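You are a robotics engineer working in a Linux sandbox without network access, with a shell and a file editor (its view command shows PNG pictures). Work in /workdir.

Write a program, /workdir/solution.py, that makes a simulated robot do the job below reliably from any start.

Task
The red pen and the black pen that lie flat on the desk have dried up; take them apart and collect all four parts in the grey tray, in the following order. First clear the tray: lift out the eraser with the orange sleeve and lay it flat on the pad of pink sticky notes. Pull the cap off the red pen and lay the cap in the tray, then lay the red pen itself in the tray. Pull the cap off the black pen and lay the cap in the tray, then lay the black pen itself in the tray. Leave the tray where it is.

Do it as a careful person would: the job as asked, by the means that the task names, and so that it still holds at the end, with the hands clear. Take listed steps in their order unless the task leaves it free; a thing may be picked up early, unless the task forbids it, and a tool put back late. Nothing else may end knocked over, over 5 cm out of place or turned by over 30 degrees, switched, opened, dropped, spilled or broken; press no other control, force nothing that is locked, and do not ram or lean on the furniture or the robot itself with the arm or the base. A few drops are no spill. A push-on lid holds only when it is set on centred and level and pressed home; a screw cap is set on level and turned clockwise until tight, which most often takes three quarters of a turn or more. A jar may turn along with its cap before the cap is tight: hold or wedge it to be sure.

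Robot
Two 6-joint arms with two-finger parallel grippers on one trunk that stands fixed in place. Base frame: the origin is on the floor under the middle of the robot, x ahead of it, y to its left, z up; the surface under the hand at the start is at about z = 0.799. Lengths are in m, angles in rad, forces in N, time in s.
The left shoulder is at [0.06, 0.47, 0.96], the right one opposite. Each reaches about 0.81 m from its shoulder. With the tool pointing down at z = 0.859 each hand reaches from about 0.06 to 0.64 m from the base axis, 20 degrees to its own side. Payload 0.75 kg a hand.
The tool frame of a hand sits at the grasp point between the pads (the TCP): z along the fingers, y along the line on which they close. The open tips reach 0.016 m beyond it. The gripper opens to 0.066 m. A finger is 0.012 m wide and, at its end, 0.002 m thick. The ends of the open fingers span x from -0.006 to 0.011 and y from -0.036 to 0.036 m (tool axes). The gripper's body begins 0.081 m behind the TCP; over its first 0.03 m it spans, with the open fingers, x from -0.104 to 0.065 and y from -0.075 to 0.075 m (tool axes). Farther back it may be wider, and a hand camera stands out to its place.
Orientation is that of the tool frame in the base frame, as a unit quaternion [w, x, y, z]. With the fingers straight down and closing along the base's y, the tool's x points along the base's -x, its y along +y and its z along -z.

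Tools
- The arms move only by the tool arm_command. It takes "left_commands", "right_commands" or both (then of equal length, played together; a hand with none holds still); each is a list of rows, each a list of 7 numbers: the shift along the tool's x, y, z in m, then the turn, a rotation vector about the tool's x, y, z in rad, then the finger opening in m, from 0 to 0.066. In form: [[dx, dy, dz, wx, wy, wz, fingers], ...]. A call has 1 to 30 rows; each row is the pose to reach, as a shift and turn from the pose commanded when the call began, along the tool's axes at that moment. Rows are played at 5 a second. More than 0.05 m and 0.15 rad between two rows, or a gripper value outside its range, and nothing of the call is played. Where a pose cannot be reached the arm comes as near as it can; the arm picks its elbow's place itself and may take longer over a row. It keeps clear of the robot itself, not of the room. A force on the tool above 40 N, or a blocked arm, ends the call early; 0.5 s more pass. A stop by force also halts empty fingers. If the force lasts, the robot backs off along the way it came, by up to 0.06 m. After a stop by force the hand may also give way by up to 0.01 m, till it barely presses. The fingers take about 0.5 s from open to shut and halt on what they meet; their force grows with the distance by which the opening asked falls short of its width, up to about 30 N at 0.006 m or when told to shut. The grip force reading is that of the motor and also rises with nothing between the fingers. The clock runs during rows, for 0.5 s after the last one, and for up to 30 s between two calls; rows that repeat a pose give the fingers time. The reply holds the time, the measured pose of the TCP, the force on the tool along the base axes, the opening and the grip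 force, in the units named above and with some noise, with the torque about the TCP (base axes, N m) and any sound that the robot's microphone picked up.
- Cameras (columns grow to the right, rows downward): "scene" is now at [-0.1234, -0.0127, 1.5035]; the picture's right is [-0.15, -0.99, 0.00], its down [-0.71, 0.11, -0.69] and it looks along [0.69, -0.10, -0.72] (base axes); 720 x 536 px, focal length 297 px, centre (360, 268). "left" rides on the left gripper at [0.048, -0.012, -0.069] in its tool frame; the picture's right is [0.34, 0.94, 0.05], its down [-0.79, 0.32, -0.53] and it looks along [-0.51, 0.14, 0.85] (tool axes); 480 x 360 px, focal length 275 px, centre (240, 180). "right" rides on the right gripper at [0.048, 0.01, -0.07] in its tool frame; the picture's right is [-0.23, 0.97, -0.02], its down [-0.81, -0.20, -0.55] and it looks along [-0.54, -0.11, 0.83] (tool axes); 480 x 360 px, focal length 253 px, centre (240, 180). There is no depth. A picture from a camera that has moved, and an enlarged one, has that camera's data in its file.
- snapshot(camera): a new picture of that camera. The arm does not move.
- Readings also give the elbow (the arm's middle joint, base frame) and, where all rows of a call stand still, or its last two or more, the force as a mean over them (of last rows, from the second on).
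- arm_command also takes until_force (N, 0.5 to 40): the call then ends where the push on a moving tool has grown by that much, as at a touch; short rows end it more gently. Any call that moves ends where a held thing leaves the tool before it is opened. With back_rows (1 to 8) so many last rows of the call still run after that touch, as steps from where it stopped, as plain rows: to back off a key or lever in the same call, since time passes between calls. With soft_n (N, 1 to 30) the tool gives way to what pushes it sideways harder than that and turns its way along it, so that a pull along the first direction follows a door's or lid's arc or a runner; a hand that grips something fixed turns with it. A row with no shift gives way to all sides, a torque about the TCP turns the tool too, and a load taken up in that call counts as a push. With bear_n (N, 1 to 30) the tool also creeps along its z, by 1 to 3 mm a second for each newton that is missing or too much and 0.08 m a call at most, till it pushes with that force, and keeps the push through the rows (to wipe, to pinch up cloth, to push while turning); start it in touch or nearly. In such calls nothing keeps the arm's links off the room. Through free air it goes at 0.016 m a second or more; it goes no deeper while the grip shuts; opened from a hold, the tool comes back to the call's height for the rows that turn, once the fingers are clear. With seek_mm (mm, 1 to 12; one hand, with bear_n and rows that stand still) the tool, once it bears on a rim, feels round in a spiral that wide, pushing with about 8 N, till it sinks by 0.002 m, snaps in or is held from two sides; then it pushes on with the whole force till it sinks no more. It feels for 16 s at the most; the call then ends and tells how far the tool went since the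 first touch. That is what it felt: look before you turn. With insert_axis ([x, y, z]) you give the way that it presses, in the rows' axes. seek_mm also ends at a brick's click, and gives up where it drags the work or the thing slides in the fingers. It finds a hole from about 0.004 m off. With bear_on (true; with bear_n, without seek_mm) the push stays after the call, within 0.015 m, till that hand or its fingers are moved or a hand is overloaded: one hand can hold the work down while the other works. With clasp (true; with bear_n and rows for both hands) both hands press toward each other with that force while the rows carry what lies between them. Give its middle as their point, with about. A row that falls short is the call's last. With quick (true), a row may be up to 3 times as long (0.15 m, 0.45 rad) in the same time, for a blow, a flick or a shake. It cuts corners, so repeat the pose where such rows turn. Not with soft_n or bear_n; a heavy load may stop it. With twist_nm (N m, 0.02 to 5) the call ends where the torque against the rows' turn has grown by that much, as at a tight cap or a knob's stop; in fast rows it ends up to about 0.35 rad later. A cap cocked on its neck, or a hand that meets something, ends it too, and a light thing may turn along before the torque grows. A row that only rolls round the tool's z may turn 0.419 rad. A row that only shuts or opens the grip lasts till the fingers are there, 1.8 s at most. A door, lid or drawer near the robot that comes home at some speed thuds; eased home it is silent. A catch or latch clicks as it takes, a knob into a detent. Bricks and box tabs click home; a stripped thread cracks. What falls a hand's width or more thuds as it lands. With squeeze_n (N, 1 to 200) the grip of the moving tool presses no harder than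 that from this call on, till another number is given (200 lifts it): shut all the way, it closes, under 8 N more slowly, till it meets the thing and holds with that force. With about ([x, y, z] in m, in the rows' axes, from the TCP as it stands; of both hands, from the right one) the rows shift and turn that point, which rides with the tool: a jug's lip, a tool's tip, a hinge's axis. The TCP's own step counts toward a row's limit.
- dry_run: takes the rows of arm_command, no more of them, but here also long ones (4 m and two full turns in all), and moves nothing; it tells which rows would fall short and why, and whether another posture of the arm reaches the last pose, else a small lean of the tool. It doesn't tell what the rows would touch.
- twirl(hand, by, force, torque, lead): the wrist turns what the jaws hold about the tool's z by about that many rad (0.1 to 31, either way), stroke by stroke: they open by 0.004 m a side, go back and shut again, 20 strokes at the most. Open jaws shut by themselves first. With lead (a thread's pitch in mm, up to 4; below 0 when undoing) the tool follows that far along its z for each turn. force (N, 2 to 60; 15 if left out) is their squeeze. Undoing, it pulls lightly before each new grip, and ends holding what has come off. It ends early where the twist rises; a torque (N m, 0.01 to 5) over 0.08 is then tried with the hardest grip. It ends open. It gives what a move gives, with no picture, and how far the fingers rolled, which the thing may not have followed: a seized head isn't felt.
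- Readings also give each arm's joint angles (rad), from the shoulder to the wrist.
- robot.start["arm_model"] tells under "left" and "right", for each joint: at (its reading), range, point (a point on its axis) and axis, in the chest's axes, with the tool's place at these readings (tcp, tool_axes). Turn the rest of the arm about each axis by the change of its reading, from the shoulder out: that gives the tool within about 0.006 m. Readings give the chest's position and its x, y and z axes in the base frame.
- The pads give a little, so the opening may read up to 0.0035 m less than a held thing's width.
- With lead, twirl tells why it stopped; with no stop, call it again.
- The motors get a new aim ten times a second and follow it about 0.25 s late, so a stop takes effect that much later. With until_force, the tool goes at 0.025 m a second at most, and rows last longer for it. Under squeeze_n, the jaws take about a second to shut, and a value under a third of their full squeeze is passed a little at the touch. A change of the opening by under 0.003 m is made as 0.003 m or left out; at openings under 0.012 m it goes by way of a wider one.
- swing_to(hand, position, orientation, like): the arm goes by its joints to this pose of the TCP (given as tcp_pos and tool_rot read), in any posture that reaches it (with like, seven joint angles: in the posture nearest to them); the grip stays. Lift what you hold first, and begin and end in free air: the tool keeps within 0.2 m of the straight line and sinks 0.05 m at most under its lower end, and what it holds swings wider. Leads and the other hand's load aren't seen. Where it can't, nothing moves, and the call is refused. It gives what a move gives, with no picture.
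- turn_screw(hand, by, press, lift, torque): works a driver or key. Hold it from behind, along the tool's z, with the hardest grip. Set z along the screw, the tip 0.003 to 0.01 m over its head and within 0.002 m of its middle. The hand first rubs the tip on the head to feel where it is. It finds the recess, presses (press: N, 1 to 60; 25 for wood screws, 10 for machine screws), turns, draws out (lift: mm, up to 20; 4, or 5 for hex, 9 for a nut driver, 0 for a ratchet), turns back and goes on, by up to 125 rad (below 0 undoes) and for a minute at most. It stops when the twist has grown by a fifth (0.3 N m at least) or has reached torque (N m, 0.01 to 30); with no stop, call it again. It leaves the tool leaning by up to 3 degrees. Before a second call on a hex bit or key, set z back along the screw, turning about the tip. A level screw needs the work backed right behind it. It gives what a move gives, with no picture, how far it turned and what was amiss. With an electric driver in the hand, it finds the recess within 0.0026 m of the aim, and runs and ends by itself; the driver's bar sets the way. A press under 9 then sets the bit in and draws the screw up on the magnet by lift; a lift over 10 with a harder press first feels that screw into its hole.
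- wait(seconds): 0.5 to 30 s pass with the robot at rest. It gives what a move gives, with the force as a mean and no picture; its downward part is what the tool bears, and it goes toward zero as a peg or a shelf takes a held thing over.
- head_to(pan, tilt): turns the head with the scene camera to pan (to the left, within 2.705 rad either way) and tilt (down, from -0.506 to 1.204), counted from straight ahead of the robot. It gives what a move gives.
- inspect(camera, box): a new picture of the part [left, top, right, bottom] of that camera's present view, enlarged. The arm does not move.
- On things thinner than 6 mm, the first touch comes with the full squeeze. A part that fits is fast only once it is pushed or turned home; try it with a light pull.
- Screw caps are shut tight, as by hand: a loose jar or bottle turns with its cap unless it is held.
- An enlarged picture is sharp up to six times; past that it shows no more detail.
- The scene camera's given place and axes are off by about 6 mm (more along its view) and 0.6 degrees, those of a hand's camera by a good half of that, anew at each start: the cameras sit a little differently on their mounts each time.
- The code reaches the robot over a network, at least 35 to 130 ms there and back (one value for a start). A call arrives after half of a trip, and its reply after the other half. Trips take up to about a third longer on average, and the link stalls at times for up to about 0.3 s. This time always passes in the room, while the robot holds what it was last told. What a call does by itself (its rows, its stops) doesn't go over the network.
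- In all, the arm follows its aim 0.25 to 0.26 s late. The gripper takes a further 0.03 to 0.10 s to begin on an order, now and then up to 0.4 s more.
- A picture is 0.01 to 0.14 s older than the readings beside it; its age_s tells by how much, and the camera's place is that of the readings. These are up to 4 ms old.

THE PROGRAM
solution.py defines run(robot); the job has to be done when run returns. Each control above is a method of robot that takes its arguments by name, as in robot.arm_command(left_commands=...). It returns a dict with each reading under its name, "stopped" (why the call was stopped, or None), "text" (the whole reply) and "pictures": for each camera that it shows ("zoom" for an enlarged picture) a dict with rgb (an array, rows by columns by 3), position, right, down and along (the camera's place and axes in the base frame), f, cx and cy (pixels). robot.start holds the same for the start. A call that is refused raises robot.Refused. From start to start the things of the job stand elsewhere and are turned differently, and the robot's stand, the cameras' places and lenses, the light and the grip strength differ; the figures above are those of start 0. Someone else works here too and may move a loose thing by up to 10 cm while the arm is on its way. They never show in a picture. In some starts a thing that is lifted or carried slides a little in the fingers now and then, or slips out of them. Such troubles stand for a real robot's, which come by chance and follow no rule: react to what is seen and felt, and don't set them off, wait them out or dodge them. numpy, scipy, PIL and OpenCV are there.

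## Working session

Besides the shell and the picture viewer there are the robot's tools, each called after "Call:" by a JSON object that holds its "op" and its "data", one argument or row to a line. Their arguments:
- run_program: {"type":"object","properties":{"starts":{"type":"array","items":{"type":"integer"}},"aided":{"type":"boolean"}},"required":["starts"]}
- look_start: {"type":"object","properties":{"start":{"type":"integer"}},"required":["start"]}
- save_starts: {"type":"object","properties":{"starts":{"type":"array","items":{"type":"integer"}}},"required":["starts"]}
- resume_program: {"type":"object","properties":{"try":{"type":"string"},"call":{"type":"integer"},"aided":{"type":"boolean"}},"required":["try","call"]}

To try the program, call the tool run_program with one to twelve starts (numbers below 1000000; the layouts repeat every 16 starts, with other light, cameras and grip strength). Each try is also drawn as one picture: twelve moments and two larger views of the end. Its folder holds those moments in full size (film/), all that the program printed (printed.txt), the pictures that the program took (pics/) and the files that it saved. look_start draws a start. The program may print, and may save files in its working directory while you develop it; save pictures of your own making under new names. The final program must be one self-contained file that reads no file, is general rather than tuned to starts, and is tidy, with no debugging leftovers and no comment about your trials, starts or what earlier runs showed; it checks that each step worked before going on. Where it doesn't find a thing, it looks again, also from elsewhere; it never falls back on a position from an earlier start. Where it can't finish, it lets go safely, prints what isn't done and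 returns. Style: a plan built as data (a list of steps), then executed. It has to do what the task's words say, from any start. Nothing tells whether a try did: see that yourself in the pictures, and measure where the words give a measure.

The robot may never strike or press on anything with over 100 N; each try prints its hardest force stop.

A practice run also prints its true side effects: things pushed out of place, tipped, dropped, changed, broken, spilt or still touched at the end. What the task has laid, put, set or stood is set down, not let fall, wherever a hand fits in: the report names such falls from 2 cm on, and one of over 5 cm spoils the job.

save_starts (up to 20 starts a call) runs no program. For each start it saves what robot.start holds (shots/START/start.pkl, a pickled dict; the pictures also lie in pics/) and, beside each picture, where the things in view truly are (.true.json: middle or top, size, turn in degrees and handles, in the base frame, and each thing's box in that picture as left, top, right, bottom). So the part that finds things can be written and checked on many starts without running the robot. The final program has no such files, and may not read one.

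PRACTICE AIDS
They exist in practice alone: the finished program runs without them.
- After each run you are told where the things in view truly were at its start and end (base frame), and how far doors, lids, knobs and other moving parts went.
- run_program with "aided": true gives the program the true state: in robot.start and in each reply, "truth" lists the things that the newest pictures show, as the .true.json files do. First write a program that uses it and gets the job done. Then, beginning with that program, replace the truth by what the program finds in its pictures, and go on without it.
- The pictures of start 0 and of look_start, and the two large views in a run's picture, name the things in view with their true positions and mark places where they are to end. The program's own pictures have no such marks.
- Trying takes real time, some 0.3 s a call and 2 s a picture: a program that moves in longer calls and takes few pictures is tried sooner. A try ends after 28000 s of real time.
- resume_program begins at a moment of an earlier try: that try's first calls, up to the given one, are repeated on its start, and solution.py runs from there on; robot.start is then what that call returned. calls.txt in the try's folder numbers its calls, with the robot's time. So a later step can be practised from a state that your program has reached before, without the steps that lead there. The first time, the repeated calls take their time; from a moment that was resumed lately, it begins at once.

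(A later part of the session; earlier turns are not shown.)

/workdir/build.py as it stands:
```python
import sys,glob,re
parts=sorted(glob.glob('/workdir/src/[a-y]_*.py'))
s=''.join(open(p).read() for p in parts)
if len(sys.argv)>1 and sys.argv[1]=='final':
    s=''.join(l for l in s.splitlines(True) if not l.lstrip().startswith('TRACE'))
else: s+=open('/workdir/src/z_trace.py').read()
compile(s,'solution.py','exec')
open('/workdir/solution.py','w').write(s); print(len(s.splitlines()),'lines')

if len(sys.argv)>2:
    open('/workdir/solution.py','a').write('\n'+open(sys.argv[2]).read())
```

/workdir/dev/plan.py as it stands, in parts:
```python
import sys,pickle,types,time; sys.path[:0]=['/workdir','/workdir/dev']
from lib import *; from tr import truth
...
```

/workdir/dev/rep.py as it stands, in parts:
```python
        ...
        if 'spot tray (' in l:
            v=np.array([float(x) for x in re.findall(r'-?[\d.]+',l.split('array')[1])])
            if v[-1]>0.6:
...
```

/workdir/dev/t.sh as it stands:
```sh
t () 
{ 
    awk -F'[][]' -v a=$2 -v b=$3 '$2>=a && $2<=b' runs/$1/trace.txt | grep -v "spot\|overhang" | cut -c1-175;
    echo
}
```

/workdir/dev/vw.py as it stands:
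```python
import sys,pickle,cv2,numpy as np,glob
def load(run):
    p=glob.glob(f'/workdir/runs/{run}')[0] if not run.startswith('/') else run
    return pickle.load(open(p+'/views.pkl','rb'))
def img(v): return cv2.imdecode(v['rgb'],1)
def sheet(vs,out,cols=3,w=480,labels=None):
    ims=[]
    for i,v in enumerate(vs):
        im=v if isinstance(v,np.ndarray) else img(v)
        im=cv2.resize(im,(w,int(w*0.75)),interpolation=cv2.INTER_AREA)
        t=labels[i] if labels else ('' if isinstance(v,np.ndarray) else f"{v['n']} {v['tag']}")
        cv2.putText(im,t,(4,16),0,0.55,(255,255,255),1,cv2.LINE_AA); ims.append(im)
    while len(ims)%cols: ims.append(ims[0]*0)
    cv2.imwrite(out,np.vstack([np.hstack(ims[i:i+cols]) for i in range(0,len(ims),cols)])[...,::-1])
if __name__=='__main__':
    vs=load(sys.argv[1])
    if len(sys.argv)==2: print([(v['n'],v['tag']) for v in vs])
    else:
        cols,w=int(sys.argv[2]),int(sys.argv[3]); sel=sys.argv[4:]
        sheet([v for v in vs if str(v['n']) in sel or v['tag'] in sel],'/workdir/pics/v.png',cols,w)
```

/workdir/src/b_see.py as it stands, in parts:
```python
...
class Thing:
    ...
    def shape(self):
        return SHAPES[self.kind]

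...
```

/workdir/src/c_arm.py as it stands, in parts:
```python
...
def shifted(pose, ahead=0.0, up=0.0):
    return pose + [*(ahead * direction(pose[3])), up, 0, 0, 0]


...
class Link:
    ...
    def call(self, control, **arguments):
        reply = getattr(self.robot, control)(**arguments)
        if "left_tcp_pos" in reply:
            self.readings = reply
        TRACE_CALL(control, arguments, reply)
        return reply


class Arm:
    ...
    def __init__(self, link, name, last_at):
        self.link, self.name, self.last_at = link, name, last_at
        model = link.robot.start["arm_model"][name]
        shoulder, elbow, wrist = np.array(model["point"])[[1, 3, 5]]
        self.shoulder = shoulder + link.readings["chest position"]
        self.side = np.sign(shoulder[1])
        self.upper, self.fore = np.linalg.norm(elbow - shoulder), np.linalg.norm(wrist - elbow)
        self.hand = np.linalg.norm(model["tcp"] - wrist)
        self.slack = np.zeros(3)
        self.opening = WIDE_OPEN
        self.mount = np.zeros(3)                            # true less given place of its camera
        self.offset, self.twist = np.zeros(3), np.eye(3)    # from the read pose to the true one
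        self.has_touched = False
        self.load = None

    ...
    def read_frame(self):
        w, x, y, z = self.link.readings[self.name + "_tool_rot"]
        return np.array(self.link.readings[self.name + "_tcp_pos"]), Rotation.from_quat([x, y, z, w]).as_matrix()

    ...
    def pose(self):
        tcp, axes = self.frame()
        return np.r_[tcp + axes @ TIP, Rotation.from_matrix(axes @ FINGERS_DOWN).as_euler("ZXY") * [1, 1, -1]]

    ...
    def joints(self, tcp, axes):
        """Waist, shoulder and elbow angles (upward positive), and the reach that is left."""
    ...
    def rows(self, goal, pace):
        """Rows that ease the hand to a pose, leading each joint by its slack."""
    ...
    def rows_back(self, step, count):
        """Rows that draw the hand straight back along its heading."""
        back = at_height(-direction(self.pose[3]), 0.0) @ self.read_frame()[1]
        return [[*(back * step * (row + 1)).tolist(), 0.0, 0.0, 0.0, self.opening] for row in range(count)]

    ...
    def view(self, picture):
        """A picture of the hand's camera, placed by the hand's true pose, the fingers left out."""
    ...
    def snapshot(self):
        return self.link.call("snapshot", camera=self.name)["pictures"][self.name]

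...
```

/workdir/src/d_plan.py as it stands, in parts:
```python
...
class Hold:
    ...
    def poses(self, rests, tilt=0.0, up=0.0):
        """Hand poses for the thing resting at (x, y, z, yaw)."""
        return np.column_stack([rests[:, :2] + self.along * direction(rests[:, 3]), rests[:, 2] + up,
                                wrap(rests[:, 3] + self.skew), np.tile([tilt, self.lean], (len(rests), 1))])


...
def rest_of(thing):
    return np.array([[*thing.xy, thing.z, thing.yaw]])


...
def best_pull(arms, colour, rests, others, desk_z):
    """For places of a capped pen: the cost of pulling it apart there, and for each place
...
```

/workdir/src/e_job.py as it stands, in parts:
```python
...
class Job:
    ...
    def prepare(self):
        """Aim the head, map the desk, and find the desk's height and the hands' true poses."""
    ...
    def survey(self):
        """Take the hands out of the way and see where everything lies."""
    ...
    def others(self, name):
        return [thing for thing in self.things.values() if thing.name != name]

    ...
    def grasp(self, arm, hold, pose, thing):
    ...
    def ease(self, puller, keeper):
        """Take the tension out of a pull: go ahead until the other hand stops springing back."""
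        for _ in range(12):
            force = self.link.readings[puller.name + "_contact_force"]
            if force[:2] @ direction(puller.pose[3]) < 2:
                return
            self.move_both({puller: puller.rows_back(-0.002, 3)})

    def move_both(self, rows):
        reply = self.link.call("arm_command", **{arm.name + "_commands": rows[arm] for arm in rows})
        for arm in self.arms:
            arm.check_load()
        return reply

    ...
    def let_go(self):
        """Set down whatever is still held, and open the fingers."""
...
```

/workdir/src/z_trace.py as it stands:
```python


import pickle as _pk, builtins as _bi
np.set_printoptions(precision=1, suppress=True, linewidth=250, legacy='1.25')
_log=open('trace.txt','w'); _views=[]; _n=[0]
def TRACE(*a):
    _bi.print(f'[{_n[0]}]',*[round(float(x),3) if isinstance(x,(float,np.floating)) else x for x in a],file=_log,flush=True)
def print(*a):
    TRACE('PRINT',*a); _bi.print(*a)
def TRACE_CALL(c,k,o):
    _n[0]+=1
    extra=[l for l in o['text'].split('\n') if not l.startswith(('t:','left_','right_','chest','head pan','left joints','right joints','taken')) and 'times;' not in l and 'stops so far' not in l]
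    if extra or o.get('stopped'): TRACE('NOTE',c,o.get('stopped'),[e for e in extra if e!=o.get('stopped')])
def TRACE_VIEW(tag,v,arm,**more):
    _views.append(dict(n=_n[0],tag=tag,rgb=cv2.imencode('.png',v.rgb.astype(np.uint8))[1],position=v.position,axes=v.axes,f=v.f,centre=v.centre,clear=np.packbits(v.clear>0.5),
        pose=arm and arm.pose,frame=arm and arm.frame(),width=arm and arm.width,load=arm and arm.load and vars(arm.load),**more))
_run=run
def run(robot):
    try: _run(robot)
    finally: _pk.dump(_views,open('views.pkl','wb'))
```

View /workdir/runs/016_start11/film.png

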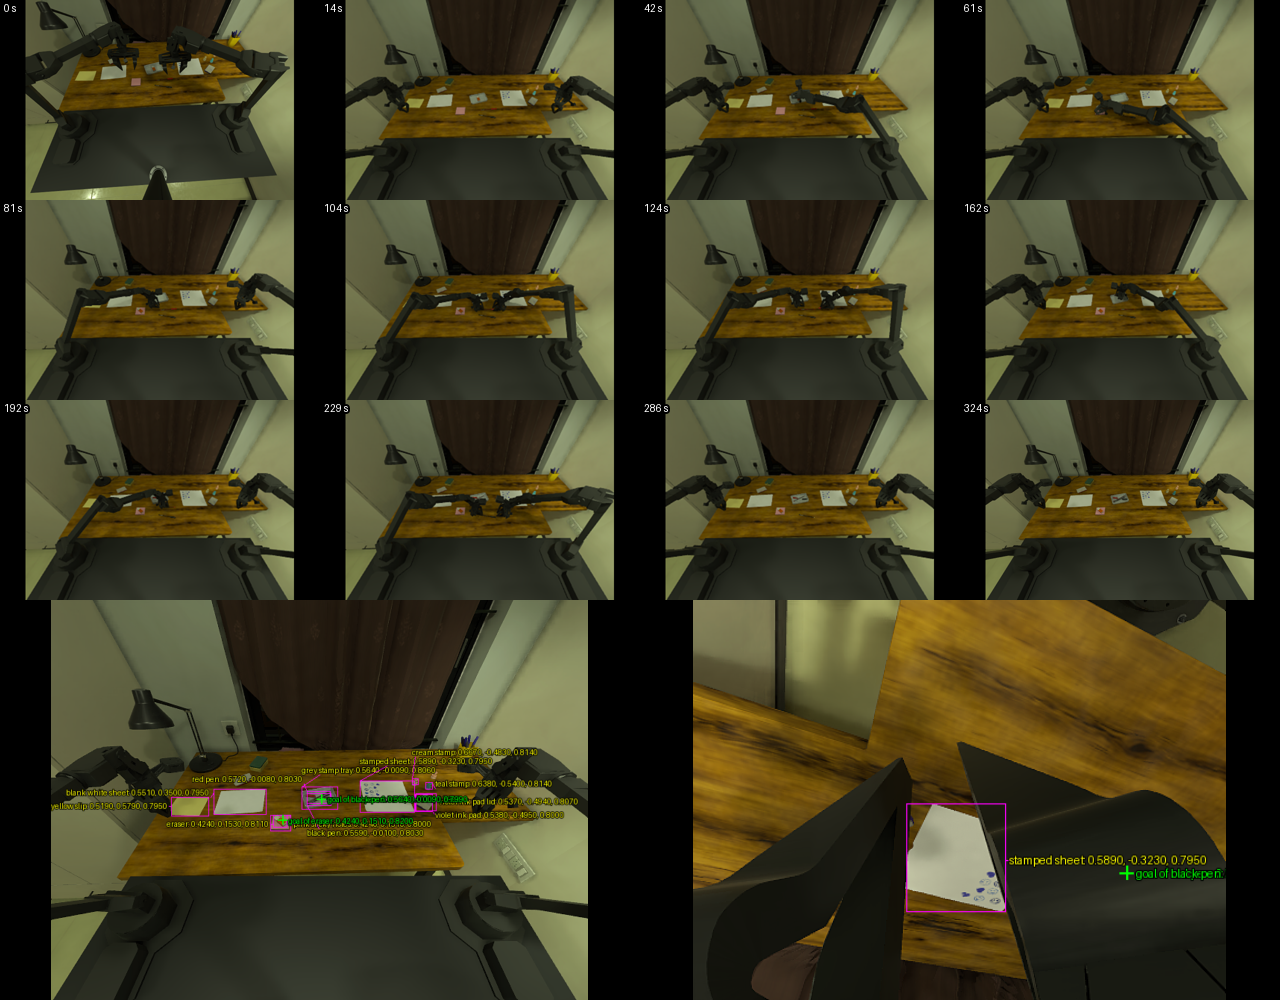

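```bash
cd /workdir && cat > dev/ends.py <<'EOF'
import sys,glob,re,cv2,numpy as np
sys.path.insert(0,'/workdir/dev')
from vw import *
ims=[];labels=[]
for d in sorted(sum([glob.glob('/workdir/runs/'+a+'*') for a in sys.argv[1:]],[])):
    vs=[v for v in load(d) if v['tag']=='zoom']
    L=open(d+'/trace.txt').read().splitlines()
    z=float([l for l in L if '] desk ' in l][0].split()[2])/1000
    row=[]
    for name,half in (('tray',0.095),('pad',0.06)):
        l=[l for l in L if f'spot {name} (' in l and float(l.split()[-1].strip(')'))>0.4][-1]
        xy=np.array([float(x) for x in re.findall(r'-?[\d.]+',l.split('array')[1])][:2])/1000
        for v in vs[::-1]:
            s=(np.r_[xy,z+0.01]-v['position'])@v['axes']; p=v['centre']+v['f']*s[:2]/s[2]
            im=img(v); r=half*v['f']/s[2]
            if v['f']>1500 and r*0.7<p[0]<im.shape[1]-r*0.7 and r*.4<p[1]<im.shape[0]-r*.4: break
        w=int(260*half/0.095); k=w/(2*r)
        row.append(cv2.warpAffine(im,np.array([[k,0,w/2-k*p[0]],[0,k,90-k*p[1]]]),(w,180),flags=cv2.INTER_AREA))
    im=np.hstack(row).astype(np.float32); im=np.clip(im*min(2.5,200/np.percentile(im,98)),0,255).astype(np.uint8)
    cv2.putText(im,d.split('/')[-1],(4,14),0,0.45,(255,255,255),1,cv2.LINE_AA); ims.append(im)
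cols=3
while len(ims)%cols: ims.append(ims[0]*0)
cv2.imwrite('/workdir/pics/ends.png',np.vstack([np.hstack(ims[i:i+cols]) for i in range(0,len(ims),cols)])[...,::-1])
EOF
python3 dev/ends.py 016; source dev/t.sh; t 016_start11 26 52; t 016_start11 122 140
```

```text
[26]   move right [ 418.  -199.4  799.4] [90.   0.6 31.3] err [-0.4 -0.3  0.5] [0.2 0.1 0. ] [-0.8, -1.4, 5.2] 0.02
[27]   move right [ 417.5 -199.7  797.9] [90.3  0.7 31.3] err [ 0.6  0.3 -0.1] [-0.1 -0.1  0.1] [-0.5, -1.2, 4.4] 0.02
[28]   move right [ 418.1 -199.3  795.8] [90.1  0.7 31.4] err [0.2 0.1 0.5] [0. 0. 0.] [-0.2, -1.9, 6.6] 0.02
[29]   move right [ 418.3 -199.2  794.3] [90.1  0.7 31.4] err [0.3 0.  1.9] [ 0.1 -0.1  0.1] [-1.5, -1.1, 7.9] 0.02
[29] touched right -2.227
[30]   move right [ 418.7 -199.2  866.4] [90.3  0.5 31.5] err [ 0.9 -1.  -3.4] [-0.1 -0.6 -0.1] [-0.4, 0.2, -9.1] 0.04
[31]   move right [535.    6.5 866.4] [16.8  0.  42. ] err [ 3.4 -2.2 -8.8] [-0.2 -1.2 -0. ] [-11.9, -18.9, 1.4] 0.04
[32]   move right [535.    6.5 866.4] [16.8  0.  42. ] err [-0.5 -2.2 -9.7] [-0.1 -0.5 -0.5] [15.8, 21.4, -3.8] 0.04
[33]   move right [535.    6.5 866.4] [16.8  0.  42. ] err [1.3 2.5 1.2] [-0.2  0.2 -0. ] [1.4, 0.7, -7.9] 0.04
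[34] align 0.22 [ 2.7  1.6 10.4] [ -0.2 -34.6  -1.4]
[34] align failed
[35]   move right [517.1   3.2 907.7] [16.6  0.2 42. ] err [0.3 1.9 1.4] [ 0.  -0.1  0.4] [14.6, 17.7, -2.7] 0.04
[36] align 0.88 [-1.4 -6.6 -2.4] [5.2 1.5 9.1]
[36] still there? eraser 0.0 0.0
[37]   move right [559.   13.7 819.4] [16.8  0.  42. ] err [-2.8 -4.1  3.5] [-0.1  0.1  0.3] [-15.1, -16.3, 4.4] 0.04
[38]   move right [559.   13.7 819.4] [16.8  0.  42. ] err [-0.1  1.1  0.2] [ 0.4  0.4 -0.1] [-16.3, -18.6, 3.3] 0.04
[39] still there? eraser 0.668 0.976
[40]   move right [558.8  14.8 815.7] [17.2  0.4 41.9] err [ 0.2  0.4 -0. ] [-0.2 -0.1 -0.1] [-13.5, -15.7, 3.3] 0.04
[41]   move right [559.   15.1 811.7] [17.1  0.3 41.9] err [-0.4 -0.2  0.2] [ 0.1 -0.  -0.1] [3.1, 5.1, 3.5] 0.04
[42]   move right [558.6  14.9 807.9] [17.2  0.3 41.8] err [ 1.  -0.1  1.3] [0.1 0.2 0.2] [2.9, 4.5, 4.5] 0.04
[43]   move right [559.6  14.8 805.2] [17.3  0.5 42. ] err [0.2 0.2 0.6] [0. 0. 0.] [1.9, 3.9, 5.3] 0.04
[44]   move right [559.8  15.  804.9] [17.3  0.5 42. ] err [ 0.6 -0.1  0.4] [0.  0.1 0.3] [-2.9, -2.8, 4.0] 0.04
[45] grasped Hold(name='eraser', along=-0.003, skew=0.0, lean=0.7330382858376184, width=0.021680315343338277) 0.021 33.0 0.376 [1.2 0.8 3.1]
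[47]   move right [560.1  14.5 840.4] [17.1  0.6 42. ] err [  0.6  -0.9 -10.2] [ 0.  -0.5 -0.7] [4.5, 5.5, -7.2] 0.021
[48]   move right [560.1  14.5 840.4] [17.1  0.6 42. ] err [ 0.6 -0.5 -1.3] [ 0.  -0.2 -0.2] [18.7, 20.4, -5.9] 0.021
[49]   move right [414.9 150.4 840.4] [45.4  0.  42. ] err [ 0.8 -0.4  9.2] [-0.3 -0.7  1. ] [-11.1, -23.5, 0.7] 0.021
[50] align 0.75 [-2.   1.   0.2] [ 0.2 -5.4 -4.1]
[50] still there? pad 0.846 0.72
[51]   move right [421.9 157.5 835.5] [45.4  0.  42. ] err [-2.8 -0.  -0.4] [ 0.1  0.1 -0.4] [-14.1, -24.8, 2.0] 0.021
[52]   move right [419.  157.5 831.1] [45.6  0.1 41.6] err [ 0.3 -0.1 -2.3] [ 0.   0.1 -0.2] [-7.5, -12.8, 4.2] 0.021

[124] STEP ('lay', 'red cap', 'tray') 0 t 133.7
[124] ROUTE red cap right 5.4 Hold(name='red cap', along=0.0, skew=3.141592653589793, lean=0.6283185307179586, width=0.012) [89.9 -0.3 37.7] [ 80.8 -18.   36. ]
[125]   move right [576.4  41.1 840.4] [ 80.8 -18.   36. ] err [ -4.4  -3.2 -15.5] [ 0.7  0.2 -1.7] [-21.9, -18.0, 1.5] 0.012
[126]   move right [576.4  41.1 840.4] [ 80.8 -18.   36. ] err [0.3 2.2 1.6] [ 0.  -0.6  0.1] [-11.0, -7.2, -3.9] 0.012
[127] align 0.86 [ 0.9 -2.  -0.4] [-0.6  2.9 -0.2]
[127] still there? tray 0.986 0.394
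[128]   move right [578.   50.9 832.9] [ 80.8 -18.   36. ] err [ 0.8 -1.5 -4. ] [ 0.1  0.3 -0.2] [-25.2, -19.4, 2.1] 0.012
[129]   move right [578.   50.9 832.9] [ 80.8 -18.   36. ] err [ 2.  -1.9  1.8] [ 0.1  0.1 -0.2] [-11.1, -9.0, -3.5] 0.012
[130]   move right [578.   50.9 832.9] [ 80.8 -18.   36. ] err [ -2.   -2.2 -13.2] [ 0.1  0.9 -0.9] [29.9, 23.2, -4.9] 0.012
[131]   move right [578.   50.9 832.9] [ 80.8 -18.   36. ] err [0.9 1.5 1. ] [-0.3 -0.4  0.3] [-1.0, -1.8, -7.6] 0.012
[132]   move right [578.8  52.4 829.9] [ 80.5 -18.4  36.3] err [ -3.5  -2.4 -11.5] [ 0.3  0.5 -0.9] [-3.5, -2.3, -2.8] 0.012
[133]   move right [575.3  50.  814.4] [ 80.8 -17.8  35.4] err [0.4 1.7 9.2] [ 0.2 -0.1  0.3] [4.9, 4.1, 1.2] 0.012
[134]   move right [575.8  51.7 819.7] [ 81.1 -17.9  35.8] err [1.  0.9 5. ] [-0.2 -0.3  0.4] [6.3, 3.8, 2.4] 0.012
[134] set down red cap 16.718 [578.   50.9 802.4] -99.157
[134] PRINT Trying to lay the red cap in the tray: something is in the way under the red cap
[135]   move right [576.8  52.6 840.4] [ 80.9 -18.2  36.2] err [ 0.2 -0.  -1.4] [-0.1 -0.2  0.3] [0.8, -1.0, -8.4] 0.012
[136]   move right [ 410.  -400.   840.4] [90.  0. 36.] err [-2.7  8.1 22.4] [-0.7 -0.6  2.8] [13.2, -0.9, -7.1] 0.012
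[137]   move right [ 410.  -400.   840.4] [90.  0. 36.] err [-2.7  0.8 -0.7] [0.2 0.3 0.6] [-11.7, 1.7, 2.6] 0.012
```

View /workdir/pics/ends.png

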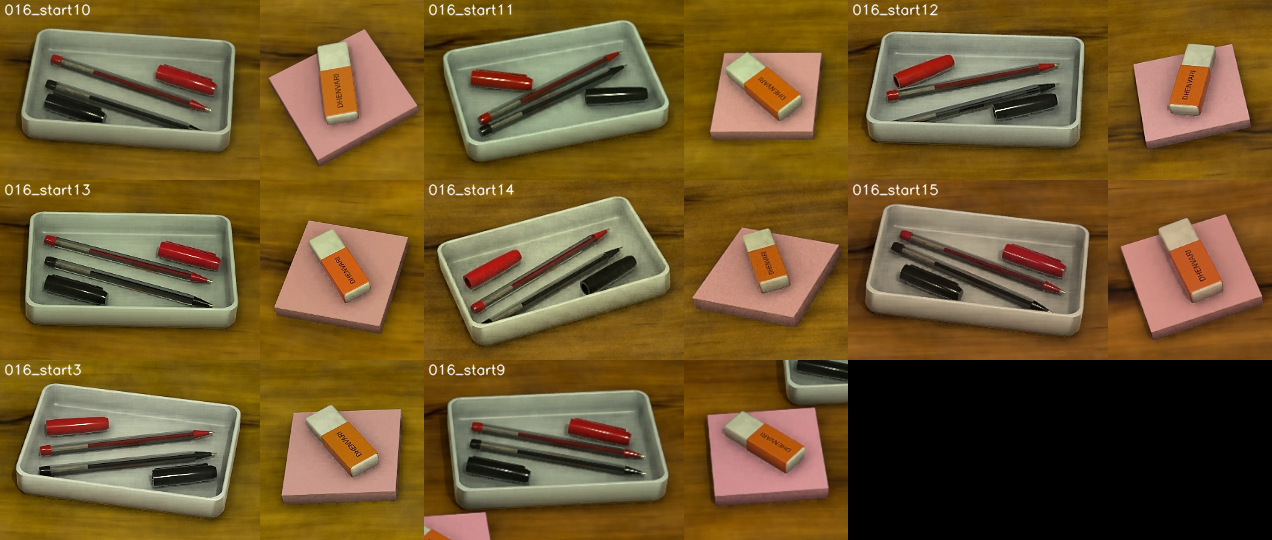

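```bash
cd /workdir && source dev/t.sh; t 016_start13 212 232; head -c 600 runs/016_start13/calls.txt; python3 - <<'EOF'
import sys; sys.path.insert(0,'dev')
from vw import *
out=[]
for r in ('016_start11','016_start13','016_start3'):
    vs=load(r)
    i=[k for k,v in enumerate(vs) if v['tag']=='held'][0]
    out+=[vs[i-2],vs[i-1],vs[i]]
sheet(out,'pics/v.png',3,400)
EOF
```

```text
[212]   move left [392.8 -72.9 813.3] [-101.6    0.2   37.3] err [0.8 0.1 3.8] [-0.2  0.3  0.1] [3.4, -8.7, 6.4] 0.007
[213]   move left [393.6 -72.9 813.1] [-101.7    0.5   37.4] err [-0.9  0.8 -0.6] [ 0.3 -0.   0.1] [6.2, -14.3, 5.4] 0.007
[214]   move left [392.7 -72.1 808.5] [-101.4    0.5   37.4] err [-0.3  0.1  1.5] [-0.  -0.2  0. ] [-5.1, -0.3, 6.3] 0.007
[215]   move left [392.4 -72.  806. ] [-101.4    0.3   37.4] err [-1.  -0.1  0.7] [-0.1 -0.2 -0.1] [-6.2, -1.0, 8.7] 0.007
[216]   move left [391.4 -72.  802.7] [-101.5    0.1   37.4] err [-0.2 -0.2  0. ] [-0.1  0.   0.1] [-5.7, -2.9, 8.3] 0.007
[217]   move left [391.2 -72.3 798.7] [-101.6    0.1   37.5] err [ 0.3 -0.7  1.3] [-0.1  0.1  0.1] [-2.9, -6.3, 10.0] 0.007
[218]   move left [391.5 -73.  796. ] [-101.7    0.2   37.6] err [-0.1  0.1  2.1] [ 0.2 -0.   0. ] [-7.7, 2.3, 11.3] 0.007
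[219]   move left [391.4 -72.9 795.3] [-101.6    0.2   37.6] err [ 0.2 -0.   2.8] [-0.1  0.1  0.1] [-7.5, 2.8, 13.6] 0.007
[220]   move right [ 374.2 -163.7  818.4] [79.3 -0.8 37.4] err [-1.5 -2.5 -8.5] [-0.6  1.2 -0.7] [-6.0, 1.5, 6.5] 0.012
[221]   move right [ 372.8 -166.3  805.9] [78.7  0.4 36.7] err [ 0.9 -0.5 -0.2] [ 0.3 -0.2  0.1] [-1.3, 3.5, 6.0] 0.012
[222]   move right [ 374.2 -163.7  801.8] [79.3 -0.8 37.4] err [ 0.8 -3.6 -1. ] [-0.  -0.1 -0.4] [0.8, 0.2, 7.3] 0.012
[223]   move right [ 374.2 -163.7  796.8] [79.3 -0.8 37.4] err [-0.  -3.2 -2. ] [-0.2  0.  -0.5] [-7.2, -9.4, 8.7] 0.012
[225] PRINT Trying to pull the cap off the black pen: the cap did not come off
[226]   move left [396.6 -70.1 862.3] [-101.2    0.3   37.5] err [  0.5   6.1 -23.2] [-0.6 -0.7 -1.7] [-2.0, 1.0, -8.6] 0.025
[227]   move left [396.6 -70.1 862.3] [-101.2    0.3   37.5] err [ 2.1  1.7 -0.6] [ 0.3 -0.1 -0.5] [-0.5, 0.8, -9.6] 0.025
[228]   move left [280.  470.  984.3] [-40.1   0.    0. ] err [-1.6 -6.7 13.9] [ 0.2 -2.3  2.4] [1.9, -1.1, -8.9] 0.025
[229]   move right [ 373.9 -165.1  862.3] [78.7 -0.6 37.2] err [ 2.3 -0.1 -3.1] [-0.3 -0.2 -0.1] [0.4, 0.4, -9.5] 0.03
[230]   move right [ 280.  -470.   984.3] [40.1  0.   0. ] err [4.2 4.8 9.9] [-0.   1.1  1.3] [2.3, 1.2, -10.1] 0.03

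1 1.2 s head_to
2 4.3 s arm_command
3 4.3 s snapshot
4 7.2 s arm_command
5 7.2 s snapshot
6 7.3 s snapshot
7 7.4 s inspect
8 11.1 s arm_command
9 11.1 s snapshot
10 14.1 s arm_command
11 17.3 s arm_command
12 17.3 s snapshot
13 20.1 s arm_command
14 20.6 s inspect
15 21.0 s inspect
16 21.4 s inspect
17 22.3 s inspect
18 23.6 s inspect
19 27.7 s arm_command
20 28.4 s arm_command
21 28.5 s snapshot
22 30.9 s arm_command
23 31.7 s arm_command
24 32.5 s arm_command
25 33.2 s arm_command
26 34.1 s arm_command
27 35.0 s arm_command
28 36.8 s arm_command
29 37.5 s arm_command
30 42.7 s arm_command
31
```

View /workdir/pics/v.png

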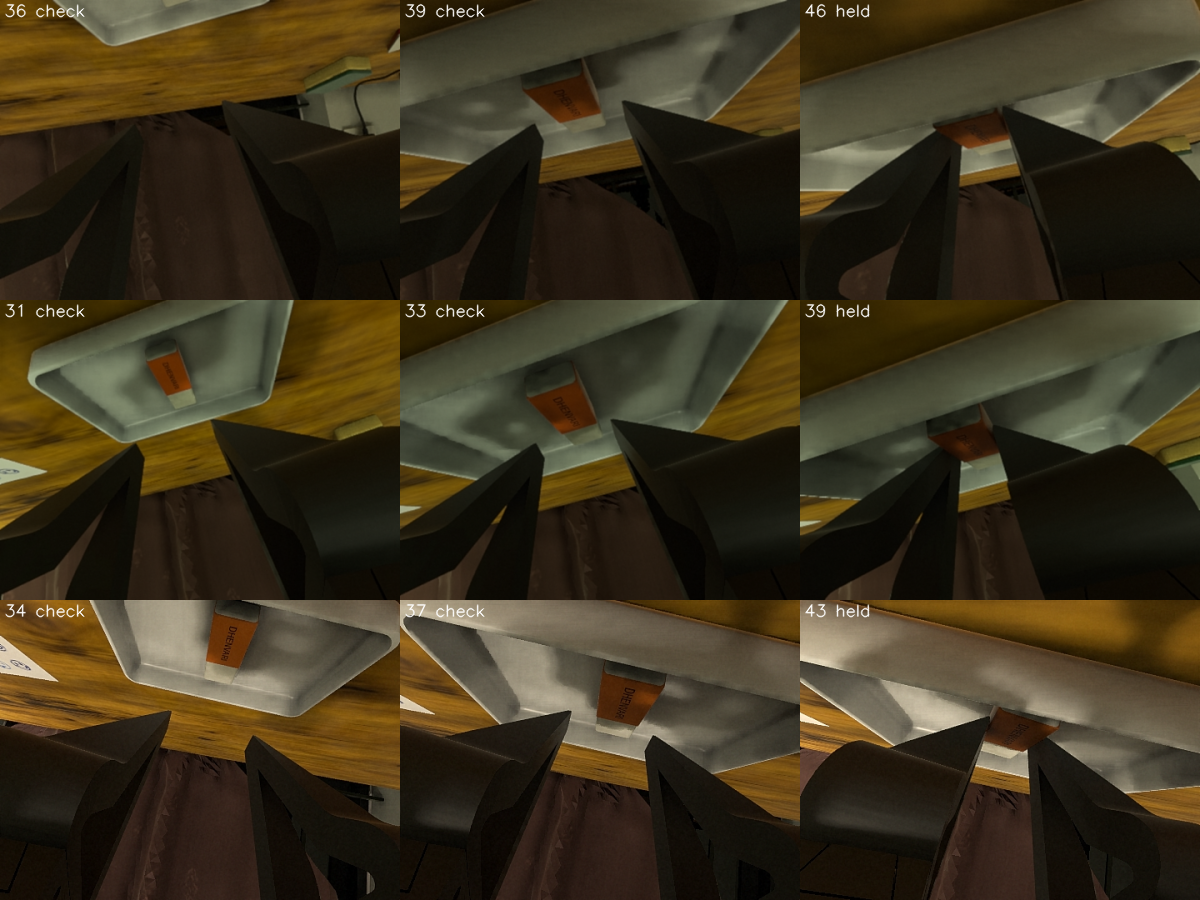

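```bash
cd /workdir && source dev/t.sh; t 016_start13 188 212; t 016_start13 28 42; cat dev/lib.py dev/gone.py
```

```text
[188] align 0.78 [ 0.1 -0.4 -0.6] [0.8 1.1 0.8]
[188] still there? black pen 0.849 0.83
[189]   move right [ 381.3 -143.9  811.3] [78.2  0.  36. ] err [-1.9 -1.3  4. ] [ 0.  -0.1 -0. ] [-8.7, -8.5, 6.4] 0.03
[190]   move right [ 381.3 -143.9  811.3] [78.2  0.  36. ] err [0.  0.1 0.3] [-0.   0.1 -0.1] [-10.1, -8.6, 5.0] 0.03
[191] still there? black pen 0.689 0.723
[192]   move right [ 381.3 -143.8  807.6] [78.2  0.1 35.9] err [1.  1.1 0.3] [ 0.1 -0.2  0.2] [-3.7, -4.1, 5.1] 0.03
[193]   move right [ 382.3 -142.7  803.9] [78.3 -0.  36.1] err [-0.8 -0.6 -1. ] [-0.   0.2 -0.3] [-4.7, -2.7, 4.8] 0.03
[194]   move right [ 381.5 -143.2  798.9] [78.3  0.2 35.8] err [-0.5  0.2 -0.3] [ 0.   0.2 -0. ] [-2.8, -3.4, 6.3] 0.03
[195]   move right [ 381.  -143.   795.3] [78.3  0.3 35.8] err [1.1 0.9 0.7] [-0.  -0.3  0.4] [2.1, 0.7, 5.0] 0.03
[196]   move right [ 382.1 -142.1  794. ] [78.3  0.  36.1] err [0.3 0.3 1.7] [ 0.  -0.1  0.1] [0.8, -0.1, 7.6] 0.03
[197] grasped Hold(name='black cap', along=0.045, skew=3.141592653589793, lean=0.6283185307179586, width=0.012) 0.012 22.1 1.386 [0.8 2.3 1.4]
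[201] pull -0.179 [397.9 -63.7 806.1] 807.199 [-0.7, -0.4, -6.3] [11.9, 11.8, -11.4]
[202] pull 0.025 [395.2 -66.2 807.4] 809.214 [0.0, -3.0, -5.5] [10.9, 14.7, -10.2]
[203] pull -0.243 [393.1 -69.2 810.5] 812.138 [2.5, -9.0, -5.0] [10.2, 17.7, -10.1]
[204] pull 0.141 [390.1 -71.5 812.1] 814.161 [0.7, -9.8, -6.5] [11.3, 20.7, -10.4]
[205] pull 0.133 [387.2 -74.5 813.7] 815.878 [0.0, -13.1, -5.6] [10.7, 24.3, -9.7]
[206] pull 0.178 [385.1 -77.1 815.5] 817.204 [1.0, -15.9, -5.7] [9.6, 27.8, -8.4]
[207] pull 5.23 [384.4 -77.8 816.1] 817.407 [0.9, -16.1, -6.5] [10.3, 26.4, -9.3]
[208] pull 12.668 [384.2 -78.  816.2] 817.502 [0.9, -16.2, -5.9] [10.7, 26.6, -9.2]
[212]   move left [392.8 -72.9 813.3] [-101.6    0.2   37.3] err [0.8 0.1 3.8] [-0.2  0.3  0.1] [3.4, -8.7, 6.4] 0.007

[28]   move right [461.  -49.1 862.3] [89.9  0.1 31.6] err [ -0.5  -2.5 -10.6] [ 0.   0.7 -0.8] [0.2, -0.9, -8.8] 0.039
[29]   move right [461.  -49.1 862.3] [89.9  0.1 31.6] err [ 0.3  0.9 -1. ] [-0.  -0.1 -0.1] [-0.6, 0.4, -8.3] 0.039
[30]   move right [564.1 -60.2 862.3] [-1.3  0.  37. ] err [0.  1.2 6.2] [0.3 0.3 0.4] [-17.8, -22.4, 0.6] 0.039
[31] align 0.83 [-1.5  1.9 -0.5] [-1.3 -1.  -3.9]
[31] still there? eraser 1.0 1.0
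[32]   move right [589.1 -60.8 815.3] [-1.3  0.  37. ] err [ 1.1 -0.6 -0.1] [-0.4 -0.   0.1] [-20.5, -20.0, 3.3] 0.039
[33] still there? eraser 1.007 0.96
[34]   move right [590.1 -61.4 811.2] [-1.7 -0.  37.1] err [1.1 0.3 2. ] [0.1 0.2 0.4] [3.7, 3.9, 5.6] 0.039
[35]   move right [591.2 -61.2 809.3] [-1.6  0.2 37.4] err [-0.4 -0.5 -0.4] [0.  0.  0.1] [3.8, 4.7, 5.3] 0.039
[36]   move right [590.9 -61.7 804.9] [-1.6  0.2 37.6] err [-0.2 -0.2  0.1] [-0.  -0.  -0.1] [3.7, 5.0, 5.0] 0.039
[37]   move right [590.6 -61.9 801. ] [-1.6  0.2 37.4] err [-0.3 -0.2 -0.5] [-0.1  0.  -0. ] [3.4, 5.2, 5.9] 0.039
[38] grasped Hold(name='eraser', along=-0.003, skew=0.0, lean=0.6457718232379019, width=0.02087960959092101) 0.019 22.1 -0.354 [ 1.2 -2.2  0.7]
[40]   move right [590.3 -63.  836.3] [-1.5 -0.1 37.2] err [ -0.6  -0.  -11.1] [-0.1 -0.3 -0.6] [-1.5, 0.4, -8.8] 0.019
[41]   move right [590.3 -63.  836.3] [-1.5 -0.1 37.2] err [ 0.1 -0.1 -1.2] [-0.4 -0.1 -0.3] [11.4, 11.2, -7.1] 0.019
[42]   move right [337.7 116.4 836.3] [33.6  0.  37. ] err [ 2.  -2.6 11.2] [ 0.1 -1.1  1.7] [-7.7, -23.8, 1.3] 0.019

import glob,types
S=types.ModuleType('S'); import sys; sys.modules['S']=S
S.TRACE=S.TRACE_VIEW=S.TRACE_CALL=lambda *a,**k:None
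exec(''.join(open(p).read() for p in sorted(glob.glob('/workdir/src/[a-y]_*.py'))),S.__dict__)
import numpy as np, cv2
def toview(v):
    rgb=cv2.imdecode(v['rgb'],1); a=v['axes']
    w=S.View(dict(rgb=rgb,position=v['position'],right=a[:,0],down=a[:,1],along=a[:,2],f=v['f'],cx=v['centre'][0]+.5,cy=v['centre'][1]+.5))
    w.clear=np.unpackbits(v['clear'])[:w.clear.size].reshape(w.clear.shape).astype(np.float32); return w
import sys,glob; sys.path[:0]=['/workdir/dev']
from lib import *; from vw import *
res=[]
for d in sorted(sum([glob.glob('/workdir/runs/'+a+'*') for a in sys.argv[1:]],[])):
    for v in load(d):
        if v['tag']!='check': continue
        w=toview(v); th=S.Thing(**v['thing']); out=[]
        S.TRACE=lambda *a:out.append(a[2:])
        S.has_gone(w,th,[])
        side=S.direction(th.yaw+np.pi/2)
        for k in (-1,1): S.has_gone(w,S.replace(th,xy=th.xy+k*0.016*side+0.016*S.direction(th.yaw)*(th.kind in('tray','pad'))),[])
        res.append((out[0][0],max(out[1][0],out[2][0]),out[0][1],th.name,d.split('_')[-1],v['n'],w,th))
for n in sorted({r[3] for r in res}):
    a=np.array([r[:3] for r in res if r[3]==n]); print(n,len(a),'true',np.sort(a[:,0])[:4].round(2),'shifted',np.sort(a[:,1])[-3:].round(2),'shown',a[:,2].min().round(2))
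res.sort(key=lambda r:r[0]); ims=[]
for r in res[:8]:
    w,th=r[6:]; im=(np.clip(w.rgb/255,0,1)**0.7*255).astype(np.uint8)
    for p in w.project(S.at_height(th.axis(15),th.z+th.shape.height/2)): cv2.circle(im,tuple(p.clip(-999,999).astype(int)),2,(0,255,255),-1)
    ims.append(im)
sheet(ims,'/workdir/pics/v.png',4,440,[f'{r[4]} {r[5]} {r[3]} {r[0]:.2f}' for r in res[:8]])
```

```bash
cd /workdir && ls dev; cat dev/x1.py; sed -n 195,212p runs/016_start13/calls.txt; python3 dev/vw.py 016_start13 | tr -d "'" | fold -w 250
```

```text
base0.py
col.py
ed.py
ends.py
feat.py
fric.py
gone.py
lib.py
mont.py
plan.py
raw.py
reg.py
rep.py
src_v1
t.sh
tip.py
tsee.py
tv.py
vw.py
x1.py
def _run(robot):
    job=Job(robot); job.prepare()
    L,R=job.arms
    for colour,mode in (('black','roll'),('red','yaw')):
        job.survey(); pen=job.things[colour+' pen']
        rest=rest_of(pen); lean=39
        job.doubted=pen
        hl=Hold('black barrel',-0.038,0,np.radians(lean),0.008)
        hr=Hold('black cap',0.04,np.pi,np.radians(lean),0.012)
        try:
            job.grasp(L,hl,hl.poses(rest)[0],pen); job.grasp(R,hr,hr.poses(rest)[0],pen)
            for _ in range(2):
                job.link.call("arm_command", **{a.name + "_commands": a.rows(np.r_[a.pose[:2],job.desk_z+0.012,a.pose[3:]], 0.004)[-1:] for a in job.arms})
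            s=np.linalg.norm(L.pose[:2]-R.pose[:2]); line=R.pose
            def rep(tag,o):
                ap=np.linalg.norm(L.pose[:2]-R.pose[:2])-s
                TRACE('X',tag,round(ap*1000,1),L.pose[:3]*1000,R.pose[:3]*1000,np.degrees(R.pose[3:]),o['left_contact_force'],o['right_contact_force'],L.width,R.width)
                return abs(ap)>0.006
            for k in range(10):
                d=R.frame()[1].T@np.r_[-direction(line[3]),0]
                if rep('pull',job.link.call('arm_command',right_commands=[[*(d*0.0015*i),0,0,0,0] for i in (1,2,3,3,3)])): break
                if k<2: continue
                ax=d if mode=='roll' else R.frame()[1].T@UP
                amp=0.1 if mode=='roll' else 0.04
                if rep(mode,job.link.call('arm_command',about=[0.003,0,0.012],right_commands=[[0,0,0,*(ax*amp*i),0] for i in (1,2,3,3,2,1,0,-1,-2,-3,-3,-2,-1,0,0)])): break
            R.go(shifted(R.pose,-0.03))
        except Setback as e: TRACE('X',e)
        job.capped[colour]=None
        job.let_go()
195 212.4 s arm_command
196 213.1 s arm_command
197 214.7 s arm_command
198 214.7 s snapshot
199 215.5 s arm_command
200 216.2 s arm_command
201 217.4 s arm_command
202 218.6 s arm_command
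203 219.7 s arm_command
204 220.9 s arm_command
205 222.1 s arm_command
206 223.3 s arm_command
207 224.4 s arm_command
208 225.6 s arm_command
209 226.7 s arm_command
210 227.9 s arm_command
211 229.0 s arm_command
212 229.8 s arm_command
[(7, zoom), (9, left), (12, right), (14, zoom), (15, zoom), (16, zoom), (17, zoom), (18, zoom), (21, right), (31, right), (31, check), (33, check), (39, held), (44, right), (44, check), (52, down), (58, zoom), (59, zoom), (60, zoom), (61, zoom), (62,
 zoom), (65, left), (65, check), (68, check), (76, held), (79, right), (79, check), (82, check), (90, held), (112, zoom), (113, zoom), (114, zoom), (115, zoom), (116, zoom), (119, right), (119, check), (127, down), (133, zoom), (134, zoom), (135, zoo
m), (136, zoom), (137, zoom), (140, right), (140, check), (143, check), (151, held), (155, right), (155, check), (163, down), (169, zoom), (170, zoom), (171, zoom), (172, zoom), (175, left), (175, check), (178, check), (185, held), (188, right), (188
, check), (191, check), (198, held), (231, zoom), (232, zoom), (233, zoom), (234, zoom), (237, left), (237, check), (240, check), (248, held), (251, right), (251, check), (253, check), (261, held), (284, zoom), (285, zoom), (286, zoom), (287, zoom), 
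(289, right), (289, check), (297, down), (303, zoom), (304, zoom), (305, zoom), (306, zoom), (309, right), (309, check), (311, check), (319, held), (323, right), (323, check), (332, down), (338, zoom), (339, zoom), (340, zoom)]
```

```bash
cd /workdir && cat > dev/x2.py <<'EOF'
MODES={'black':'one','red':'slow'}
def trial(job,mode):
    L,R=job.arms
    for _ in range(3):
        if min(arm.pose[2] for arm in job.arms) < job.desk_z + 0.006:
            job.move_both({arm: arm.rows(shifted(arm.pose, up=job.desk_z + 0.01 - arm.pose[2]), 0.05) for arm in job.arms})
    puller, keeper = sorted(job.arms, key=lambda arm: -arm.joints(*arm.read_frame())[1])
    s=np.linalg.norm(L.pose[:2]-R.pose[:2])
    def do(rows,**k):
        o=job.link.call("arm_command", **{arm.name + "_commands": rows[arm] for arm in rows},**k)
        ap=np.linalg.norm(L.pose[:2]-R.pose[:2])-s
        TRACE('X',mode,round(ap*1000,1),'pop' in o['text'],(o['stopped'] or '')[:60],L.pose[:3]*1000,R.pose[:3]*1000,o['left_contact_force'],o['right_contact_force'],o['left_gripper_force'],o['right_gripper_force'])
        return 'pop' in o['text'], ap
    pop=False
    if mode=='slow':
        for _ in range(20):
            pop,ap=do({puller:puller.rows_back(0.002,3)})
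            if pop or ap>0.006: break
    if mode=='one':
        pop,ap=do({puller:puller.rows_back(0.048,1)})
    if mode=='both':
        pop,ap=do({a:a.rows_back(0.028,1) for a in job.arms})
    if mode=='quick':
        pop,ap=do({puller:puller.rows_back(0.075,1)},quick=True)
    for a in job.arms: TRACE_VIEW('after',a.view(a.snapshot()),a)
    if not pop:
        try: job.ease(puller,keeper)
        except Setback as e: TRACE('X',e)
    return pop
def _run(robot):
    job=Job(robot); job.prepare()
    for colour,mode in MODES.items():
      for sq in (12,14,16,18,20,200):
        job.survey(); pen=job.things.get(colour+' pen')
        if not pen: break
        (cost,),(roles,)=best_pull(job.arms,colour,rest_of(pen),job.others(pen.name),job.desk_z)
        job.doubted=pen; ok=False
        try:
            for arm,hold in roles:
                job.grasp(arm,hold,hold.poses(rest_of(pen))[0],pen)
                job.link.call('arm_command',squeeze_n=sq,**{arm.name+'_commands':[[0]*7]*4})
            ok=trial(job,mode)
        except Setback as e: TRACE('X',e)
        TRACE('X RESULT',colour,mode,sq,ok)
        job.capped[colour]=not ok
        job.let_go()
        if ok: break
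EOF
python3 build.py exp dev/x2.py
```

```text
1350 lines
```

Call:
{"op": "run_program", "data": {
  "starts": [13],
  "aided": true
}}

```text
start 13: the program ran to its end; ended at 475 s after 444 calls; force stops 0; side effects: none; picture: runs/017_start13/film.png
truly, at the start (base frame, m): eraser middle [0.592, -0.062, 0.802], turned -2.0 degrees; pink sticky notes middle [0.346, 0.123, 0.798], turned 169.0 degrees; red pen middle [0.463, -0.113, 0.798], turned -16.0 degrees; grey stamp tray middle [0.592, -0.062, 0.804], turned -2.0 degrees; grey stamp tray top [0.592, -0.062, 0.797], turned -2.0 degrees; black pen middle [0.389, -0.095, 0.798], turned -13.0 degrees; black pen cap middle [0.378, -0.146, 0.799], turned -13.0 degrees; red pen cap middle [0.45, -0.163, 0.799], turned -16.0 degrees; stamped sheet middle [0.574, -0.38, 0.793], its own corners [[0.486, -0.265, 0.795], [0.463, -0.477, 0.793], [0.666, -0.497, 0.796], [0.685, -0.283, 0.793]], 100% lying open; blank white sheet middle [0.603, 0.293, 0.793], its own corners [[0.531, 0.399, 0.796], [0.527, 0.19, 0.797], [0.675, 0.187, 0.793], [0.679, 0.397, 0.793]], 100% lying open; violet ink pad lid middle [0.487, -0.556, 0.805], turned to -0.0 degrees (shut 0.0, open 178.0); violet ink pad middle [0.488, -0.557, 0.798], turned -96.0 degrees
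truly, at the end (base frame, m): eraser middle [0.592, -0.062, 0.802], turned -2.0 degrees; pink sticky notes middle [0.346, 0.123, 0.798], turned 169.0 degrees; red pen middle [0.463, -0.113, 0.798], turned -16.0 degrees; grey stamp tray middle [0.592, -0.062, 0.804], turned -2.0 degrees; black pen middle [0.361, -0.188, 0.797], turned 0.0 degrees; red pen cap middle [0.45, -0.163, 0.799], turned -16.0 degrees; black pen cap middle [0.369, -0.284, 0.799], turned 0.0 degrees; violet ink pad lid middle [0.487, -0.556, 0.805], turned to -0.0 degrees (shut 0.0, open 178.0); violet ink pad middle [0.488, -0.557, 0.798], turned -96.0 degrees; stamped sheet middle [0.574, -0.38, 0.793], its own corners [[0.486, -0.265, 0.795], [0.463, -0.477, 0.793], [0.666, -0.497, 0.796], [0.685, -0.283, 0.793]], 100% lying open; cream stamp middle [0.593, -0.553, 0.812], turned 50.0 degrees; blank white sheet middle [0.603, 0.293, 0.793], its own corners [[0.531, 0.399, 0.796], [0.527, 0.19, 0.797], [0.675, 0.187, 0.793], [0.679, 0.397, 0.793]], 100% lying open; teal stamp middle [0.595, -0.605, 0.812], turned 62.0 degrees; teal stamp cap middle [0.595, -0.605, 0.798], turned 62.0 degrees
truly, parts that move: violet ink pad lid turns from 0 (shut) to 178 (open) degrees: -0 at the start, -0 to -0 on the way, -0 at the end
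```

```bash
cd /workdir && grep "\] X\|PRINT" runs/017_start13/trace.txt | grep -v "X slow -\?0\.. False" | cut -c1-200
```

```text
[51] X one 21.7 False  [388.5 -72.6 812.5] [ 369.2 -174.7  812.8] [7.6, -21.5, -5.4] [11.7, 17.2, -9.7] 10.3 12.3
[55] X RESULT black one 12 False
[110] X one 20.9 False  [ 378.9 -100.2  812.6] [ 362.  -205.1  813.4] [6.6, -16.4, -6.5] [9.0, 17.3, -8.2] 18.7 14.7
[113] X the black cap slipped out of the right hand
[113] X RESULT black one 14 False
[160] X one 23.4 False  [ 374.8 -104.2  811.4] [ 362.5 -209.9  813.6] [3.5, -13.7, -7.0] [10.8, 17.4, -9.3] 13.4 12.2
[164] X RESULT black one 16 False
[218] X one 16.1 False  [ 366.6 -120.4  816.7] [ 362.4 -218.   814. ] [2.9, -15.2, -5.1] [8.2, 21.3, -8.8] 19.9 22.2
[223] X RESULT black one 18 False
[278] X one 22.4 False  [ 361.  -145.8  815.2] [ 361.7 -250.6  814.9] [1.5, -11.1, -5.8] [9.2, 21.1, -9.3] 20.0 21.6
[283] X RESULT black one 20 False
[336] X one 38.9 True  [ 364.7 -156.8  811.9] [ 369.2 -279.2  811.1] [6.6, -11.1, -5.2] [12.9, 2.5, -10.2] 22.2 21.8
[338] X RESULT black one 200 True
[369] X the left hand did not get where it was sent
[369] X RESULT red slow 12 False
[382] X the left hand did not get where it was sent
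[382] X RESULT red slow 14 False
[396] X the left hand did not get where it was sent
[396] X RESULT red slow 16 False
[411] X the left hand did not get where it was sent
[411] X RESULT red slow 18 False
[425] X the left hand did not get where it was sent
[425] X RESULT red slow 20 False
[444] X the left hand did not get where it was sent
[444] X RESULT red slow 200 False
```

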